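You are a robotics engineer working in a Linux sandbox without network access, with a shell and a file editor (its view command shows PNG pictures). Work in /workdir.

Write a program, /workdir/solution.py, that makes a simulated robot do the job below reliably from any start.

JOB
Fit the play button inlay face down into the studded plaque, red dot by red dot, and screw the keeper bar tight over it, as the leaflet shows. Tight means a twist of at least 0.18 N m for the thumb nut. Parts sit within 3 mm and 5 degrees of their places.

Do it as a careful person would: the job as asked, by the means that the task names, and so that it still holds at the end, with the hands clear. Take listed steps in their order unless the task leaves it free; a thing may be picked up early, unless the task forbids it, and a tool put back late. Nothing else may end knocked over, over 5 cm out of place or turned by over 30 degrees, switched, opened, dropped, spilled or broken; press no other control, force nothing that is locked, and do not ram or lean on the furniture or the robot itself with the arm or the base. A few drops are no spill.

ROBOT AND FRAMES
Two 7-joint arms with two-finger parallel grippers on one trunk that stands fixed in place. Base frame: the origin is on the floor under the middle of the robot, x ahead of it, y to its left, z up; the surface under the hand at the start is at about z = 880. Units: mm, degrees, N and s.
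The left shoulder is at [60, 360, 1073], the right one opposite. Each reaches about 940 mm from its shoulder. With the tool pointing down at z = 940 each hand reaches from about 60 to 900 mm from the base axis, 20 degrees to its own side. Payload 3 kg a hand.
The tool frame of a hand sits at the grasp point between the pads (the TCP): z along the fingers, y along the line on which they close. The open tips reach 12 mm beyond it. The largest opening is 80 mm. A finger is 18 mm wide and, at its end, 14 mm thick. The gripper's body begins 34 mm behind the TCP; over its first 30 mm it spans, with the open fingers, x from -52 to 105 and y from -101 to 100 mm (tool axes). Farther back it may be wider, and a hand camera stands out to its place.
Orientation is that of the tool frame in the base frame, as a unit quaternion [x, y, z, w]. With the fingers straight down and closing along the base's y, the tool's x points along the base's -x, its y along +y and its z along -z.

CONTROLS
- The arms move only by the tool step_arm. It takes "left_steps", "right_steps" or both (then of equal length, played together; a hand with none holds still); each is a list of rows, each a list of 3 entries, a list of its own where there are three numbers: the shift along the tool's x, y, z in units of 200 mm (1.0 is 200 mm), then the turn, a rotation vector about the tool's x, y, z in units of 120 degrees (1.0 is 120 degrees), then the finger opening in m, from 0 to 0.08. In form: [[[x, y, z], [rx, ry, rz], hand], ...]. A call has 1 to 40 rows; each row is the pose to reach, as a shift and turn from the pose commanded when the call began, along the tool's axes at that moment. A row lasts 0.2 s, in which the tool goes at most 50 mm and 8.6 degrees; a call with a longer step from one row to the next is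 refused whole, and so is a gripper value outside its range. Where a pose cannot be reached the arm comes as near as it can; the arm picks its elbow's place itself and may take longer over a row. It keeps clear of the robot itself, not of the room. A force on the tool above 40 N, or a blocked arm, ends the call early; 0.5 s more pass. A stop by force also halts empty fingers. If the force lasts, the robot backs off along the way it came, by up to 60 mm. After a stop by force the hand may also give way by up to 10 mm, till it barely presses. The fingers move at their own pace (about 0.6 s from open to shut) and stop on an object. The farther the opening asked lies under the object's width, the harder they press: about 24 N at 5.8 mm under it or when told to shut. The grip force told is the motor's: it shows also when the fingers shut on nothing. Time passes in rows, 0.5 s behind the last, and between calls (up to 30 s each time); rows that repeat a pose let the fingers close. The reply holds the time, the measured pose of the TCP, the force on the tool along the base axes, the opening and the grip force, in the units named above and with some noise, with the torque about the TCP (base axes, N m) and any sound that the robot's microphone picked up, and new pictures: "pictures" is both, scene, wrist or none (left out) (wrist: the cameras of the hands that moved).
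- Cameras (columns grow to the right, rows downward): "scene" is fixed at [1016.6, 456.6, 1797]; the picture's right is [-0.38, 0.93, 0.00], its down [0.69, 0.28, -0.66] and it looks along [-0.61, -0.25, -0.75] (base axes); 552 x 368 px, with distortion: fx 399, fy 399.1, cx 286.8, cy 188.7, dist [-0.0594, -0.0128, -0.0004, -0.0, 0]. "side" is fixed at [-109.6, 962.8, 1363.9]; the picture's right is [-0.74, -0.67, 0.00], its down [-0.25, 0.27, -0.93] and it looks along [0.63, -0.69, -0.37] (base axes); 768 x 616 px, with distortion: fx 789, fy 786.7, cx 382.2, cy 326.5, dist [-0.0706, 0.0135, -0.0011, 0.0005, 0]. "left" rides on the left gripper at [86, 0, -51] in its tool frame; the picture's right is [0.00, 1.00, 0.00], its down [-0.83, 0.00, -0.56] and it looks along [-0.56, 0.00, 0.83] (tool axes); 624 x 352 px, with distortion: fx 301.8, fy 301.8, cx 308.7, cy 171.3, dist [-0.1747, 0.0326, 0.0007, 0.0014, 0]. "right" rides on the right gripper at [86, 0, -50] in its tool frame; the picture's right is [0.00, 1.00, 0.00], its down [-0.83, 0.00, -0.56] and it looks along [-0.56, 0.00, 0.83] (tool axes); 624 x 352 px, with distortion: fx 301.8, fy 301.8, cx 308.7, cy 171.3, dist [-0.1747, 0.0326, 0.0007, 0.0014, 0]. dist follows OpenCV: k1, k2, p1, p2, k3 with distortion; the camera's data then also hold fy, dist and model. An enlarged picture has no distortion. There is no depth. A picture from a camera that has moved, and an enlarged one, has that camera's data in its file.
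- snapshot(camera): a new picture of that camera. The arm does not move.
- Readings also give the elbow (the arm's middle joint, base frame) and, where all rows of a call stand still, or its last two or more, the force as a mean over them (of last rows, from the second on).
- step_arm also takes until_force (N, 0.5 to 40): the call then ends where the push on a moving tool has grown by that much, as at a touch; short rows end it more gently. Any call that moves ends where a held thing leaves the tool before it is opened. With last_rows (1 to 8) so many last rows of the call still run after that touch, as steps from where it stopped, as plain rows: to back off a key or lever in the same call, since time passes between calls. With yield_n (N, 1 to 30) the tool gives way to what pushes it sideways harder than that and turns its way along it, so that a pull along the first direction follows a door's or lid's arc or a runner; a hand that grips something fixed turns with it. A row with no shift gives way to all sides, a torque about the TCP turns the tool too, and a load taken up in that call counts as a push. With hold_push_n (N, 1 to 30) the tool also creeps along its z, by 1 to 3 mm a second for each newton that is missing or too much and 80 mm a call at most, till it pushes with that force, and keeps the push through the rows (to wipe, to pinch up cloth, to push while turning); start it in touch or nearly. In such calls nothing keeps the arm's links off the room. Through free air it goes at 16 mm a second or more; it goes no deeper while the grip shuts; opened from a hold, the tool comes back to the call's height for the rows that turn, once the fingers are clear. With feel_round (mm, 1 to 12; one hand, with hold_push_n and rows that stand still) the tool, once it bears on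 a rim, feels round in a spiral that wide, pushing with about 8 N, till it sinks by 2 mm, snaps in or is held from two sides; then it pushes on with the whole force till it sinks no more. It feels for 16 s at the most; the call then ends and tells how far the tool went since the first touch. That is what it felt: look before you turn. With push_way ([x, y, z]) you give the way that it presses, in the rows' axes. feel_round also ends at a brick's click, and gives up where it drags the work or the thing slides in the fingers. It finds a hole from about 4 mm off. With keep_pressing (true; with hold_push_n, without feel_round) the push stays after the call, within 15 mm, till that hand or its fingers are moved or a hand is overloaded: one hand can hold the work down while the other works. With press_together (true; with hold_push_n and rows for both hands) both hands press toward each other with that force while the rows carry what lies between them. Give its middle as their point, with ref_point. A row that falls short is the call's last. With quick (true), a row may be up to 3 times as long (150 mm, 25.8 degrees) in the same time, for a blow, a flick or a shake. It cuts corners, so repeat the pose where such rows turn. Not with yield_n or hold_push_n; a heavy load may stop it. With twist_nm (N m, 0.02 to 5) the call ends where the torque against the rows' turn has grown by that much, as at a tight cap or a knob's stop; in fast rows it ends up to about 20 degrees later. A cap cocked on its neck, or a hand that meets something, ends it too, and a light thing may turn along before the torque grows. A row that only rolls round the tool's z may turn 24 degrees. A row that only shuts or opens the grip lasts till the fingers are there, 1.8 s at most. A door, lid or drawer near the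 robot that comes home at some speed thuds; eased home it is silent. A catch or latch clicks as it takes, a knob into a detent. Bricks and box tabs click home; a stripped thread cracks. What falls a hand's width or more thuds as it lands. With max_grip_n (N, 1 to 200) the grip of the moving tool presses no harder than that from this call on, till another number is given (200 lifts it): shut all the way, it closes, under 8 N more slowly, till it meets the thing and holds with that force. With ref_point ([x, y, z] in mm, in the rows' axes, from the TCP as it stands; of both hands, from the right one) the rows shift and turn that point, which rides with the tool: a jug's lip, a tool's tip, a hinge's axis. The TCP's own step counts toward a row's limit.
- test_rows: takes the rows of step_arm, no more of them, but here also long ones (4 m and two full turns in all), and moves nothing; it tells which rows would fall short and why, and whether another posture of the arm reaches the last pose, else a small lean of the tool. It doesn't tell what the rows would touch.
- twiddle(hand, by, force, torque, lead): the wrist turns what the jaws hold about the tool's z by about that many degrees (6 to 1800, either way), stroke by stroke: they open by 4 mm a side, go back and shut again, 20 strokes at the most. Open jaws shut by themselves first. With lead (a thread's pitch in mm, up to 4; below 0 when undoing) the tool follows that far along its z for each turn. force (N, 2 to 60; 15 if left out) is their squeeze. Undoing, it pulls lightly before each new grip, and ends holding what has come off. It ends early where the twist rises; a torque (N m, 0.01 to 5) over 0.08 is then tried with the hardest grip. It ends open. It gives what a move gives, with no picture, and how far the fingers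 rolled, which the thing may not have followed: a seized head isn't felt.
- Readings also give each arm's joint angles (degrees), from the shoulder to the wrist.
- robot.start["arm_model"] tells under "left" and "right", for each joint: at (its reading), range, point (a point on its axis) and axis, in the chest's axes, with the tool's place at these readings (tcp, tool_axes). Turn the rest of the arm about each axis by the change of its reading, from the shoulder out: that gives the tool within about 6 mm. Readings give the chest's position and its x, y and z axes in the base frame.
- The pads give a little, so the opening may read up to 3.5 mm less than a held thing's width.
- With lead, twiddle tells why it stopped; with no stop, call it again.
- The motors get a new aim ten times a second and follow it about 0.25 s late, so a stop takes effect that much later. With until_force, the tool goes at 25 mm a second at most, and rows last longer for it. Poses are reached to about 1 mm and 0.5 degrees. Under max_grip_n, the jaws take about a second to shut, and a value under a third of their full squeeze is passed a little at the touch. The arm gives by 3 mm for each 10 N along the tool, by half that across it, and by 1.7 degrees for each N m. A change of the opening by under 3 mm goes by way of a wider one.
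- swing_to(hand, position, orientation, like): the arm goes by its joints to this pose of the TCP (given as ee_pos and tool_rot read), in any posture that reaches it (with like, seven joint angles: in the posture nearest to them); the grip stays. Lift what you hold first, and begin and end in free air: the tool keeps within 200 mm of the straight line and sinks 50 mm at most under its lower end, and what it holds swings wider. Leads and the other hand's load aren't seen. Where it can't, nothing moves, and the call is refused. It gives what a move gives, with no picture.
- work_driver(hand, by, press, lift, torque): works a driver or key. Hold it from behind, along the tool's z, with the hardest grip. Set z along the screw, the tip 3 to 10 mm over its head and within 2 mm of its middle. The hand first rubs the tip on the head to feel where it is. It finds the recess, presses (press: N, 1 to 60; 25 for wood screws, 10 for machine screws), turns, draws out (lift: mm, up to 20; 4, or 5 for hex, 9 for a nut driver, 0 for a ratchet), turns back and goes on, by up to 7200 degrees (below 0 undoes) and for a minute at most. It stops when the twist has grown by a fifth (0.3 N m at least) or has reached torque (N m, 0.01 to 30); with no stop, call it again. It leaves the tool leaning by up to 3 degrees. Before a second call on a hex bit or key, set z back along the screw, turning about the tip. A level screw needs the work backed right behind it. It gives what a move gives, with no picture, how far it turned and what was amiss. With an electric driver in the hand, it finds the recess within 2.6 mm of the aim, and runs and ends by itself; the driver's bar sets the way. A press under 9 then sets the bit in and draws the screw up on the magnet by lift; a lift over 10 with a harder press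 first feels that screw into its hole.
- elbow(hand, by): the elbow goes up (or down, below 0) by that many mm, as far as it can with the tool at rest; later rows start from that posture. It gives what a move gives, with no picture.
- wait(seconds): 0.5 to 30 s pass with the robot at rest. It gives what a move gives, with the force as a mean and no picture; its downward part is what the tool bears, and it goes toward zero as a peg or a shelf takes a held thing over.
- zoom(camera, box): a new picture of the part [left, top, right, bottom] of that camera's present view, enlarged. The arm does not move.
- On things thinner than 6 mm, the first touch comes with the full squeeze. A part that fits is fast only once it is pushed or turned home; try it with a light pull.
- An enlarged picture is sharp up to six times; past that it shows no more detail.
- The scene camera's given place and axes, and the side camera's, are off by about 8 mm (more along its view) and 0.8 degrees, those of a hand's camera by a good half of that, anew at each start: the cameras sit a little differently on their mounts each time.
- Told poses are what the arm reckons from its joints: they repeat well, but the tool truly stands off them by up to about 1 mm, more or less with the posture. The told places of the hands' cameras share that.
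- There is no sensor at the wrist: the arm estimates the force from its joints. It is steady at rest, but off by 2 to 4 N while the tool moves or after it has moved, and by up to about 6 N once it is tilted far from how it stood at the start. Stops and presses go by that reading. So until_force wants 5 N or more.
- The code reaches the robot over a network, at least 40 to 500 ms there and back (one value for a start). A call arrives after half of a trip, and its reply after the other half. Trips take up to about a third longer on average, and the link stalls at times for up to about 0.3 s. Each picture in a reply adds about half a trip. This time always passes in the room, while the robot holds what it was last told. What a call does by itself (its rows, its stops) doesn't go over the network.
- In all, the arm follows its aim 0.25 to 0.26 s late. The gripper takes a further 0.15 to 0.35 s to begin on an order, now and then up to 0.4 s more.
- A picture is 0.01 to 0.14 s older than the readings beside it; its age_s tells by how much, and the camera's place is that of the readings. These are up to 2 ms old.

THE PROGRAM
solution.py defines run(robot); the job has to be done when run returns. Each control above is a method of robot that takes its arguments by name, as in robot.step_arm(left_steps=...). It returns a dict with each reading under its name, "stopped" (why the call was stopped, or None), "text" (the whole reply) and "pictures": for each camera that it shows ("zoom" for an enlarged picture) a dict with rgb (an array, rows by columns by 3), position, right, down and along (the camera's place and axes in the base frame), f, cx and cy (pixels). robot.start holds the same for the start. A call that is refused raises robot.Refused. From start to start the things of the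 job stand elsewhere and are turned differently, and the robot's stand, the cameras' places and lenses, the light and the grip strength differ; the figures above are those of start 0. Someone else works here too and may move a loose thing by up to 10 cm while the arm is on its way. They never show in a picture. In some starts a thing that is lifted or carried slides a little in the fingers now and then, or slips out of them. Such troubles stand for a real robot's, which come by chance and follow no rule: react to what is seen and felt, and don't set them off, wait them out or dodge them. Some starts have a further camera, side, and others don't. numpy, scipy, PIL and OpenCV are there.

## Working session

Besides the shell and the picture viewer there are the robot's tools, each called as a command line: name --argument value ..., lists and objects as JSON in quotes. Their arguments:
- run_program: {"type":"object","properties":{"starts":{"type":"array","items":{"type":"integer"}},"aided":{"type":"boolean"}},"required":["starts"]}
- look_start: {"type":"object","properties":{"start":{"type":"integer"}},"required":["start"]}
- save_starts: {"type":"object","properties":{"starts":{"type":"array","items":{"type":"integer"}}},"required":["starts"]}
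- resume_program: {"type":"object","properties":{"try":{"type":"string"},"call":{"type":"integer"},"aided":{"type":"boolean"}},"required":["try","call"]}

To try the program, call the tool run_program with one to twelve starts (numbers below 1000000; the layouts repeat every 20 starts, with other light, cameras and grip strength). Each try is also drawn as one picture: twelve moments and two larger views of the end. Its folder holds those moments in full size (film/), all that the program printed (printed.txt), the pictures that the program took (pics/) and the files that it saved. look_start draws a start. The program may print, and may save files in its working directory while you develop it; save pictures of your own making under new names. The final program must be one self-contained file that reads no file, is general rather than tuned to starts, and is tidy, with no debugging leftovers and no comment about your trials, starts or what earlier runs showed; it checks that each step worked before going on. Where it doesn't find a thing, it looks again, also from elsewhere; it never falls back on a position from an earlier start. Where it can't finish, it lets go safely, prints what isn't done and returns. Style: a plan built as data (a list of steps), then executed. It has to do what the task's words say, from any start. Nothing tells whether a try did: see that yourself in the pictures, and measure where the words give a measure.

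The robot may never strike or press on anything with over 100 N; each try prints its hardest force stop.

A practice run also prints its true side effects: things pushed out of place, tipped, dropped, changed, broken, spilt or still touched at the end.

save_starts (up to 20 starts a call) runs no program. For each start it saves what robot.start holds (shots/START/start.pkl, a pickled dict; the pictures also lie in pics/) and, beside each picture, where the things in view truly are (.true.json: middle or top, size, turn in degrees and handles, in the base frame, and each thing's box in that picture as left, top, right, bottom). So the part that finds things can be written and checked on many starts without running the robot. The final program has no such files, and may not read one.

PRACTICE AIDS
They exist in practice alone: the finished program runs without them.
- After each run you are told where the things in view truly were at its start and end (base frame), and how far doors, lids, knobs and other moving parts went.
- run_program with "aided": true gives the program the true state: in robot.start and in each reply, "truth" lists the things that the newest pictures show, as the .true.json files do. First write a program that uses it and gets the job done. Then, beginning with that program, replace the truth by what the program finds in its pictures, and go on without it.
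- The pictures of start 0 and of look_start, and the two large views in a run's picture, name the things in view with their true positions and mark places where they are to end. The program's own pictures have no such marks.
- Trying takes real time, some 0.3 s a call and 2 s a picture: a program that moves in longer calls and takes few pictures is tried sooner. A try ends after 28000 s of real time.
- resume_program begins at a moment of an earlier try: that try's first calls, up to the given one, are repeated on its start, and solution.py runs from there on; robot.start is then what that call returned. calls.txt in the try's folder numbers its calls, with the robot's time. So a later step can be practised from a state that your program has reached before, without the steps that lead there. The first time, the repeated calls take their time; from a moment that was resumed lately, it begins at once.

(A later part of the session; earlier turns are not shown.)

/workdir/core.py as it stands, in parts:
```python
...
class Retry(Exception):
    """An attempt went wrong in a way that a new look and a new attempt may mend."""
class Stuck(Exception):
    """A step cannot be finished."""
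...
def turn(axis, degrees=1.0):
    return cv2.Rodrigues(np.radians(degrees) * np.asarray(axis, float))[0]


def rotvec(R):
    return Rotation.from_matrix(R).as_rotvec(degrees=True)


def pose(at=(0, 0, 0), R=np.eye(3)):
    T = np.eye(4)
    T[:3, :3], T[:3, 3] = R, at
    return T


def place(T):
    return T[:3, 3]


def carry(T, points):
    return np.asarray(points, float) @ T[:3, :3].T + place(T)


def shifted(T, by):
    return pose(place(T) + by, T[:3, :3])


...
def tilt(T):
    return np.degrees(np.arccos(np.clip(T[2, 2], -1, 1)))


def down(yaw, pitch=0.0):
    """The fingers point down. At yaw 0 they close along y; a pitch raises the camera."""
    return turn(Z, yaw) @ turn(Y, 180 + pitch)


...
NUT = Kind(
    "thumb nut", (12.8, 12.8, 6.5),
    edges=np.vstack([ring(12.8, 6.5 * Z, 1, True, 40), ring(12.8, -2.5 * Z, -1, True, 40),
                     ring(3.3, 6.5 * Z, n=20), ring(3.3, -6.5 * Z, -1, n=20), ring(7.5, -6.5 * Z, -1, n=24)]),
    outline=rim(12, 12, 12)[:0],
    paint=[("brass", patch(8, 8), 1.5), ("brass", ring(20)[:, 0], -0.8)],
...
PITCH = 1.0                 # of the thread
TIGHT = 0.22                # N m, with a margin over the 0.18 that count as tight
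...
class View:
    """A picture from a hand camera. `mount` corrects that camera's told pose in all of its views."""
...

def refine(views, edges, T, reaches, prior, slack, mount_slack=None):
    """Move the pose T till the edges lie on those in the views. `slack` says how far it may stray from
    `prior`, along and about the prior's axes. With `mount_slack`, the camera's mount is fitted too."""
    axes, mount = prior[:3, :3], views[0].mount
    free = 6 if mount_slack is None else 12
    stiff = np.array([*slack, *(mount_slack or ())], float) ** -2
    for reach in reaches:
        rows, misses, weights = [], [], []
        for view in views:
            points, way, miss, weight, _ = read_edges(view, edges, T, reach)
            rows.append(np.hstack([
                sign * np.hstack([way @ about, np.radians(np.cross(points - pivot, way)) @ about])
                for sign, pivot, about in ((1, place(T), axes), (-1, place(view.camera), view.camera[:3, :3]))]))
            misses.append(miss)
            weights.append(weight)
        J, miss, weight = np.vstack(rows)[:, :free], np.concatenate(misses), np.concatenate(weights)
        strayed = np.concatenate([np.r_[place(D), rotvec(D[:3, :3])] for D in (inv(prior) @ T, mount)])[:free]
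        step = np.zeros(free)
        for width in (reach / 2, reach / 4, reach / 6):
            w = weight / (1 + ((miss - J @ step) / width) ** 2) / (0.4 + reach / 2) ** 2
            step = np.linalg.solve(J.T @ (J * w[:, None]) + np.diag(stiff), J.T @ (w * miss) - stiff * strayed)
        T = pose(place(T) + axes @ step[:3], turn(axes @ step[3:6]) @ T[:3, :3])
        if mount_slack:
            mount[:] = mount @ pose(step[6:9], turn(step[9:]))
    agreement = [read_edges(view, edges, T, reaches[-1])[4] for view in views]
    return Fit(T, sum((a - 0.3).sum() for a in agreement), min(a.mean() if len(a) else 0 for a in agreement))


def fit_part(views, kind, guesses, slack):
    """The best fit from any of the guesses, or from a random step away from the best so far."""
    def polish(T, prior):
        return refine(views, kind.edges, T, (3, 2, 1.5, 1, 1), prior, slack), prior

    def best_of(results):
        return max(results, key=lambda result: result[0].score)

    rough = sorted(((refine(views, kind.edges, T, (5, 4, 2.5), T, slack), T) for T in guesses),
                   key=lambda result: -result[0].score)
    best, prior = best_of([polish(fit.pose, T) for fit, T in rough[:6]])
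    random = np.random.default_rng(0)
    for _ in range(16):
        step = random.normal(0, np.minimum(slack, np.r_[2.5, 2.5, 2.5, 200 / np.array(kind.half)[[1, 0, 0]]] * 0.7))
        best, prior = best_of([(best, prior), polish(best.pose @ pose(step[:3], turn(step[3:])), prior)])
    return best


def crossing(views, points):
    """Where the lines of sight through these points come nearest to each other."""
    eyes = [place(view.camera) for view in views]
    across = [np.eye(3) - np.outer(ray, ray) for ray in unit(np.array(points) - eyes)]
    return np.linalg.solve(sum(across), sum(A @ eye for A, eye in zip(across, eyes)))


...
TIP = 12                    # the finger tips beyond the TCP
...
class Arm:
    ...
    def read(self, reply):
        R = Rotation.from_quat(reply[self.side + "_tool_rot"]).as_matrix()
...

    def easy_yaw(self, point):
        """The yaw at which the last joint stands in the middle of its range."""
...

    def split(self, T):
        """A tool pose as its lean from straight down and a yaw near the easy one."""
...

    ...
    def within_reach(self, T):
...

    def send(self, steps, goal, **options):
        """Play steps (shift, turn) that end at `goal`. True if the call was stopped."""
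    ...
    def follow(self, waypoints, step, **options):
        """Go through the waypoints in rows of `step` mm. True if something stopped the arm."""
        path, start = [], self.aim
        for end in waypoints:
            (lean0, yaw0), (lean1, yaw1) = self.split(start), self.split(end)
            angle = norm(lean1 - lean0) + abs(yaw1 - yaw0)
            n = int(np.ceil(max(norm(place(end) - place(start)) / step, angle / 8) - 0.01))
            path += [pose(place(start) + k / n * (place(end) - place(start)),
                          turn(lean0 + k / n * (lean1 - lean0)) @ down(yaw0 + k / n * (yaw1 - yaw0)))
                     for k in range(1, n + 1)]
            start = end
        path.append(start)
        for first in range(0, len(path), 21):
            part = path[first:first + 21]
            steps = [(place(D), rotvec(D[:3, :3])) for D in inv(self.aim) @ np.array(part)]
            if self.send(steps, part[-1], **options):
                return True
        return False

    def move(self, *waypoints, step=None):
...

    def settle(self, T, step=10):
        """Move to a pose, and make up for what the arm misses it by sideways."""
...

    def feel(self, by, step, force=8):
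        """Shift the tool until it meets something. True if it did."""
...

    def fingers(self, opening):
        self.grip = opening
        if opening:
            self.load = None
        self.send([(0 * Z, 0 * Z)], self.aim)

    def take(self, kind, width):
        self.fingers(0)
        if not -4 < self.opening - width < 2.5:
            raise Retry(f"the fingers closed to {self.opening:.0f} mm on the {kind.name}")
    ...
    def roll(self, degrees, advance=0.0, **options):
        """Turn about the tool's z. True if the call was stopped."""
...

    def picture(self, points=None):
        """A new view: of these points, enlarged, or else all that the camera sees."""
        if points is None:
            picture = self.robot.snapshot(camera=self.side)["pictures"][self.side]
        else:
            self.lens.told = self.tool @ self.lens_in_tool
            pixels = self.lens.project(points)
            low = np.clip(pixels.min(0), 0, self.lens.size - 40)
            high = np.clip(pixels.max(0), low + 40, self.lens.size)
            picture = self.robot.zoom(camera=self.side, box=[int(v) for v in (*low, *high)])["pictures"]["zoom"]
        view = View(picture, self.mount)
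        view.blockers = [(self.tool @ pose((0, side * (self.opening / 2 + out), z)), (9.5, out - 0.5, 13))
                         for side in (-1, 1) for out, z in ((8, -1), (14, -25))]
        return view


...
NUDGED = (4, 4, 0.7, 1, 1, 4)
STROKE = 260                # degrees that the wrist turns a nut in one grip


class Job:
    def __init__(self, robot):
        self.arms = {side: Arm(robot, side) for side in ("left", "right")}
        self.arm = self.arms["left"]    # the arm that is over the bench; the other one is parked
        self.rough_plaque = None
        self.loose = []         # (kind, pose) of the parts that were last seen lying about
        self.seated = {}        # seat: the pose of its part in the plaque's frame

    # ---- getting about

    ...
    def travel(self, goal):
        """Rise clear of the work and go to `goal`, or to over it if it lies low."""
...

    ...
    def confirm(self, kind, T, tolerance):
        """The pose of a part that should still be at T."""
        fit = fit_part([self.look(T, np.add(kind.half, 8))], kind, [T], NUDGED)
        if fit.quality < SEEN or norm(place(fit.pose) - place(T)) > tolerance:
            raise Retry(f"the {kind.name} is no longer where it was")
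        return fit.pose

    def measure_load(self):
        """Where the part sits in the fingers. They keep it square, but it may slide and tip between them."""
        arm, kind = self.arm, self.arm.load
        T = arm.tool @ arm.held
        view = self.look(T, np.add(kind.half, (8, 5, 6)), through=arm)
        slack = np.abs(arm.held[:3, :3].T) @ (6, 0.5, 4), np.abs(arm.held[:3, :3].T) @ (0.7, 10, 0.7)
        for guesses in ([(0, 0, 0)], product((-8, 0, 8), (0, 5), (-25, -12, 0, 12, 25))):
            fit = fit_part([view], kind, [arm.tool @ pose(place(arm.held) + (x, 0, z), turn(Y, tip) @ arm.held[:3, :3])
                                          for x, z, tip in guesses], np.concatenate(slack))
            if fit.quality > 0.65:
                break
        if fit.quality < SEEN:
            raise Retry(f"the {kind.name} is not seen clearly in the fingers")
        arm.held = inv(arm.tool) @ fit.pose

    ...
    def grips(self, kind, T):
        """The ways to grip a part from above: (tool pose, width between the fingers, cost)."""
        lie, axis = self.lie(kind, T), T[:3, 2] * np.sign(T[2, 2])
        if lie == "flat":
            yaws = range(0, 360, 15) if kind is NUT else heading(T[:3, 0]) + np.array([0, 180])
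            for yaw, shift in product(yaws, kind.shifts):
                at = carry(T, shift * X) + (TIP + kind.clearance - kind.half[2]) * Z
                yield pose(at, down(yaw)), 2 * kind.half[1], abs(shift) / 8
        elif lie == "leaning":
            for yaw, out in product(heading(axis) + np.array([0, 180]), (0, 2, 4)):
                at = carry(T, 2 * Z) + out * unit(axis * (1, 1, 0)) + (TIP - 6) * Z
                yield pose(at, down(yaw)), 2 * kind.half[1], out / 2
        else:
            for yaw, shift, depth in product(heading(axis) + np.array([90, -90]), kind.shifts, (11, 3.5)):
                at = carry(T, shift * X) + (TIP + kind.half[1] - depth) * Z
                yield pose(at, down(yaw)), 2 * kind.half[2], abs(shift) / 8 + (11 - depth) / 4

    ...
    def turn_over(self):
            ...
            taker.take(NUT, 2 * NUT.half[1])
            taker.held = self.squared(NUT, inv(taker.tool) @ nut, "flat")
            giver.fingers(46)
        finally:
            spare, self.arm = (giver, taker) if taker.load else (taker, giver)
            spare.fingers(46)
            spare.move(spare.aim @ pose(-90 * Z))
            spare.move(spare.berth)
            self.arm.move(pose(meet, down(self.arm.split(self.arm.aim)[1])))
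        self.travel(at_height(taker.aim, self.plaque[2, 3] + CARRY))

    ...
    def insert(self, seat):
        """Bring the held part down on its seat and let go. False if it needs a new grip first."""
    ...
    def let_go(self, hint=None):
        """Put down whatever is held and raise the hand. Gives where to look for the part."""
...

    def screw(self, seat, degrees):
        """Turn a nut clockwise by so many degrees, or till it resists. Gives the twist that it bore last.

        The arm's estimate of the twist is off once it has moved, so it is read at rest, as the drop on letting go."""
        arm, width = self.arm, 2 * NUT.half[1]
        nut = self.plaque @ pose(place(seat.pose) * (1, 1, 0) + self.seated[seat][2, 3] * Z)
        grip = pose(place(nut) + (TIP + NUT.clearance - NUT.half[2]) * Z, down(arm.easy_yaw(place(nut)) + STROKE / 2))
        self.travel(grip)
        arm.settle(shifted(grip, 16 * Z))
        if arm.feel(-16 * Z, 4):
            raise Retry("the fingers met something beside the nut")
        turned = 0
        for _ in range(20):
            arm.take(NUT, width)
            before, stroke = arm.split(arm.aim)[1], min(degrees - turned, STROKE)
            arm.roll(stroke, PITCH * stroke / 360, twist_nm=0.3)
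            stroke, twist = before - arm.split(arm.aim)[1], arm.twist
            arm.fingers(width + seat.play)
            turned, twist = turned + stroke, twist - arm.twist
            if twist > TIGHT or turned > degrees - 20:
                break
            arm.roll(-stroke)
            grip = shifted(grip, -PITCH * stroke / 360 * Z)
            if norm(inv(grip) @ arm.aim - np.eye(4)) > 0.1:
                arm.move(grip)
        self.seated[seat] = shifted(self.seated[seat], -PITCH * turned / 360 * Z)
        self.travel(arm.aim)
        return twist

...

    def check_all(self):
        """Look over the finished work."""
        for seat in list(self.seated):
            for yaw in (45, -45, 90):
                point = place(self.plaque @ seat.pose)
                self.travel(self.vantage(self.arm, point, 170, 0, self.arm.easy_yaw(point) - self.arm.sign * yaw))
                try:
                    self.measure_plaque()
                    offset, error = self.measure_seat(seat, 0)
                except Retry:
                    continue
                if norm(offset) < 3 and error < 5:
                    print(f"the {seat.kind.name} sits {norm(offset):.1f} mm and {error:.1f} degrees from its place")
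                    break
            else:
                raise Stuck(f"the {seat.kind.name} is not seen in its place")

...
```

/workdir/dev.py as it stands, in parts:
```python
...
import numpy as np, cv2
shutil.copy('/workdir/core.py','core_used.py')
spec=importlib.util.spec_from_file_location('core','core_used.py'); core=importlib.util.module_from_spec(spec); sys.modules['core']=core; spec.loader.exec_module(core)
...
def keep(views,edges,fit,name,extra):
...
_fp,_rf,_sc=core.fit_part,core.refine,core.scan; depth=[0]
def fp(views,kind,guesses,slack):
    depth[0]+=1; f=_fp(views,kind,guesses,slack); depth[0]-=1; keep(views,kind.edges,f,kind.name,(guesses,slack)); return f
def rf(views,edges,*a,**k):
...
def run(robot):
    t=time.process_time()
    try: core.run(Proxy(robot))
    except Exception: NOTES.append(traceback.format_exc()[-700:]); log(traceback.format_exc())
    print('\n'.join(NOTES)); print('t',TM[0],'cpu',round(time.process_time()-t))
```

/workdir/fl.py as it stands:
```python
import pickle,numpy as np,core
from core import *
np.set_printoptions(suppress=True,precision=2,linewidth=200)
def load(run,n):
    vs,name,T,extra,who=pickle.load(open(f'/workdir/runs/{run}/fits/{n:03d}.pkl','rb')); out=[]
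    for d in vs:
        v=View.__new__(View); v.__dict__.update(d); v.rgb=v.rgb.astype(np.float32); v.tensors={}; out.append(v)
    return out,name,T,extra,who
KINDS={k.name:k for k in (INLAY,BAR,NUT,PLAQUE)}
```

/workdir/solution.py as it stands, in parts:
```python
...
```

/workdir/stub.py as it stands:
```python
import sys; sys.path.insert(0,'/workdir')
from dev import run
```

```bash
cd /workdir && cp stub.py solution.py && cat > ed.py <<'E'
class Ed:
    def __init__(s,f='/workdir/core.py'): s.f=f; s.s=open(f).read()
    def rep(s,a,b):
        assert s.s.count(a)==1,(s.s.count(a),a)
        s.s=s.s.replace(a,b)
    def between(s,a,b,new):
        assert s.s.count(a)==1,(s.s.count(a),a)
        i=s.s.index(a); j=s.s.index(b,i); s.s=s.s[:i]+new+s.s[j:]
    def save(s): open(s.f,'w').write(s.s)
E
python - <<'E'
from ed import Ed
e=Ed()
e.rep('''def refine(views, edges, T, reaches, prior, slack, mount_slack=None):
    """Move the pose T till the edges lie on those in the views. `slack` says how far it may stray from
    `prior`, along and about the prior's axes. With `mount_slack`, the camera's mount is fitted too."""
    axes, mount = prior[:3, :3], views[0].mount
''','''def refine(views, edges, T, reaches, prior, slack, axes=np.eye(3), mount_slack=None):
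    """Move the pose T till the edges lie on those in the views. `slack` says how far it may stray from
    `prior`, along and about the given axes. With `mount_slack`, the camera's mount is fitted too."""
    mount = views[0].mount
''')
e.rep('''        strayed = np.concatenate([np.r_[place(D), rotvec(D[:3, :3])] for D in (inv(prior) @ T, mount)])[:free]
''','''        strayed = np.r_[(place(T) - place(prior)) @ axes, rotvec(T[:3, :3] @ prior[:3, :3].T) @ axes,
                        place(mount), rotvec(mount[:3, :3])][:free]
''')
e.between("def fit_part(","def crossing(",'''def fit_part(views, kind, guesses, slack, axes=None):
    """The best fit from any of the guesses, or from a random step away from the best so far.
    The slack counts along the given axes, or else along those of each guess."""
    def fit(T, reaches, prior):
        return refine(views, kind.edges, T, reaches, prior, slack, prior[:3, :3] if axes is None else axes), prior

    def ranked(results):
        return sorted(results, key=lambda result: -result[0].score)

    fine = (3, 2, 1.5, 1, 1)
    rough = ranked(fit(T, (5, 4, 2.5), T) for T in guesses)
    best, prior = ranked(fit(found.pose, fine, T) for found, T in rough[:6])[0]
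    random = np.random.default_rng(0)
    spread = np.r_[1.8, 1.8, 1.8, 140 / np.array(kind.half)[[1, 0, 0]]]
    about = np.eye(3) if axes is None else best.pose[:3, :3].T @ axes
    for _ in range(16):
        step = random.normal(0, np.minimum(slack, np.r_[spread[:3], spread[3:] @ np.abs(about)]))
        T = best.pose @ pose(about @ step[:3], turn(about @ step[3:]))
        best, prior = ranked([(best, prior), fit(T, fine, prior)])[0]
    return best


''')
e.rep('''        for first in range(0, len(path), 21):
            part = path[first:first + 21]
''','''        rows = 21 if swing > 160 else 40        # a call's turn must stay under half a circle
        for first in range(0, len(path), rows):
            part = path[first:first + rows]
''')
e.rep("path, start = [], self.aim\n","path, start, swing = [], self.aim, 0\n")
e.rep("            start = end\n        path.append","            start, swing = end, swing + angle\n        path.append")
e.rep('''        view = View(picture, self.mount)
        view.blockers''','''        view = View(picture, self.mount)
        # The told places of the camera and the tool drift apart with the posture; the tool's is the one that counts.
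        view.told[:3, 3] = place(self.tool) - view.told[:3, :3] @ place(inv(self.lens_in_tool))
        view.blockers''')
e.rep('''    def fingers(self, opening):
        self.grip = opening
        if opening:
            self.load = None
        self.send([(0 * Z, 0 * Z)], self.aim)

    def take(self, kind, width):
        self.fingers(0)
''','''    def fingers(self, opening, **options):
        self.grip = opening
        if opening:
            self.load = None
        self.send([(0 * Z, 0 * Z)], self.aim, **options)

    def take(self, kind, width, force=200):
        self.fingers(0, max_grip_n=force)
''')
e.rep("[T], NUDGED)","[T], NUDGED, np.eye(3))")
e.rep('''        slack = np.abs(arm.held[:3, :3].T) @ (6, 0.5, 4), np.abs(arm.held[:3, :3].T) @ (0.7, 10, 0.7)
''','')
e.rep("for x, z, tip in guesses], np.concatenate(slack))","for x, z, tip in guesses], (6, 1.5, 4, 0.7, 10, 0.7), arm.tool[:3, :3])")
e.rep('''            self.arm.move(pose(meet, down(self.arm.split(self.arm.aim)[1])))
''','''            self.arm.move(self.arm.within_reach(pose(meet - 60 * Z, down(self.arm.split(self.arm.aim)[1]))))
''')
e.rep('''                at = carry(T, shift * X) + (TIP + kind.clearance - kind.half[2]) * Z
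''','''                clearance = kind.clearance if tilt(T) < 90 else 2
                at = carry(T, shift * X) + (TIP + clearance - kind.half[2]) * Z
''')
e.between("    def screw(self","    def check_all",'''    def straddle(self, seat):
        """Lower the open fingers round a nut on its stud, with the wrist wound back for a stroke."""
        arm = self.arm
        nut = carry(self.plaque, place(seat.pose) * (1, 1, 0) + self.seated[seat][2, 3] * Z)
        grip = pose(nut + (TIP + NUT.clearance - NUT.half[2]) * Z, down(arm.easy_yaw(nut) + STROKE / 2))
        self.travel(grip)
        arm.settle(shifted(grip, 16 * Z))
        if arm.feel(-16 * Z, 4):
            raise Retry("the fingers met something beside the nut")

    def stroke(self, seat, degrees, **options):
        """Grip the nut, turn it clockwise and let go. Gives the turn, and the twist that the nut bore at the end.
        The arm's estimate of the twist shifts as it moves, so that is read at rest, as the drop on letting go."""
        arm, width = self.arm, 2 * NUT.half[1]
        arm.take(NUT, width, SQUEEZE)
        before = arm.split(arm.aim)[1]
        arm.roll(degrees, PITCH * degrees / 360, **options)
        turned, twist = before - arm.split(arm.aim)[1], arm.twist
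        arm.fingers(width + seat.play)
        return turned, twist - arm.twist

    def screw(self, seat, travel):
        """Screw a nut down by so many mm, or till it resists."""
        left = travel / PITCH * 360
        while left > 20:
            wanted = min(left, STROKE)
            turned, _ = self.stroke(seat, wanted, twist_nm=0.3)
            self.seated[seat] = shifted(self.seated[seat], -PITCH * turned / 360 * Z)
            self.arm.roll(-turned)
            left = left - wanted if turned > wanted - 1 else 0

    def run_down(self, seat):
        """Run a nut down to just over the bar; tightened alone, it would tip the bar up."""
        for _ in range(5):
            try:
                gap = self.gap(seat)
                if gap < 1.2:
                    return
                self.straddle(seat)
                self.screw(seat, gap - 0.6)
            except Retry as trouble:
                print(f"{trouble}; trying again")
                self.let_go()
        raise Stuck("the nut does not run down its stud")

    def tighten(self, seat):
        """Screw a nut down on the bar, then nudge it on till it is seen to bear the full twist.
        The pads pass on the most at one phase of the nut's knurl, hence several nudges."""
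        for attempt in range(6):
            try:
                gap = self.gap(seat)
                self.straddle(seat)
                if attempt or seat not in self.tight:
                    self.screw(seat, max(gap, 0) + 1.2)
                twists = (self.stroke(seat, 6.5)[1] for _ in range(10))
                twist = next((twist for twist in twists if twist >= TIGHT), None)
                if twist and self.gap(seat) < 2:
                    print(f"the nut bears {twist:.2f} N m")
                    self.tight.add(seat)
                    return
            except Retry as trouble:
                print(f"{trouble}; trying again")
                self.let_go()
        raise Stuck("the nut does not come tight")

''')
e.rep('''        self.seated = {}        # seat: the pose of its part in the plaque's frame
''','''        self.seated = {}        # seat: the pose of its part in the plaque's frame
        self.tight = set()      # the seats whose nuts have borne the full twist
''')
e.rep('''STROKE = 260                # degrees that the wrist turns a nut in one grip
''','''STROKE = 260                # degrees that the wrist turns a nut in one grip
SQUEEZE = 30                # N on a nut: enough to tighten it, and the pads slip before the thread suffers
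''')
e.save()
d=Ed('/workdir/dev.py')
d.rep("def fp(views,kind,guesses,slack):\n    depth[0]+=1; f=_fp(views,kind,guesses,slack); depth[0]-=1; keep(views,kind.edges,f,kind.name,(guesses,slack)); return f","def fp(views,kind,guesses,slack,axes=None):\n    depth[0]+=1; f=_fp(views,kind,guesses,slack,axes); depth[0]-=1; keep(views,kind.edges,f,kind.name,(guesses,slack,axes)); return f")
d.rep("print('\\n'.join(NOTES));","print('\\n'.join(n for n in NOTES if 'bears' not in n)); print('twists',[n.split()[-3] for n in NOTES if 'bears' in n],end=' ');")
d.save()
E
grep -n "refine(" core.py; python - <<'E'
import sys; sys.path.insert(0,'/workdir')
from fl import *
for r,n in (('012_start1',29),('012_start11',57),('012_start14',25),('012_start14',31),('012_start4',27),('012_start1',16)):
    vs,name,T,extra,who=load(r,n); a=vs[0].blockers[0][0]
    f=fit_part(vs,KINDS[name],extra[0],(6,1.5,4,.7,10,.7),a[:3,:3]); print(place(f.pose),place(T),f.quality)
E
```

```text
352:def refine(views, edges, T, reaches, prior, slack, axes=np.eye(3), mount_slack=None):
385:        return refine(views, kind.edges, T, reaches, prior, slack, prior[:3, :3] if axes is None else axes), prior
672:                fit = refine(views, PLAQUE.edges, start, (9, 7, 6, 4, 3, 2, 1.5, 1, 1), rough,
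683:        fit = refine([view], PLAQUE_OUTSIDE if self.seated else PLAQUE.edges, self.plaque, (4, 3, 2, 1.5, 1, 1),
[ 500.42 -167.05  961.33] [ 499.03 -166.48  961.96] 0.7960510400441403
[526.78  26.91 963.08] [527.92  28.86 961.95] 0.7535257423188625
[682.74 -86.   961.79] [681.94 -86.49 962.08] 0.7513860360795985
[602.76 -29.41 961.89] [601.76 -28.47 961.29] 0.7567128500065315
[ 434.57 -125.54  965.62] [ 433.7  -127.9   965.65] 0.8935887357671911
[ 381.13 -137.64  958.74] [ 380.17 -140.8   956.55] 0.6868855295066052
```

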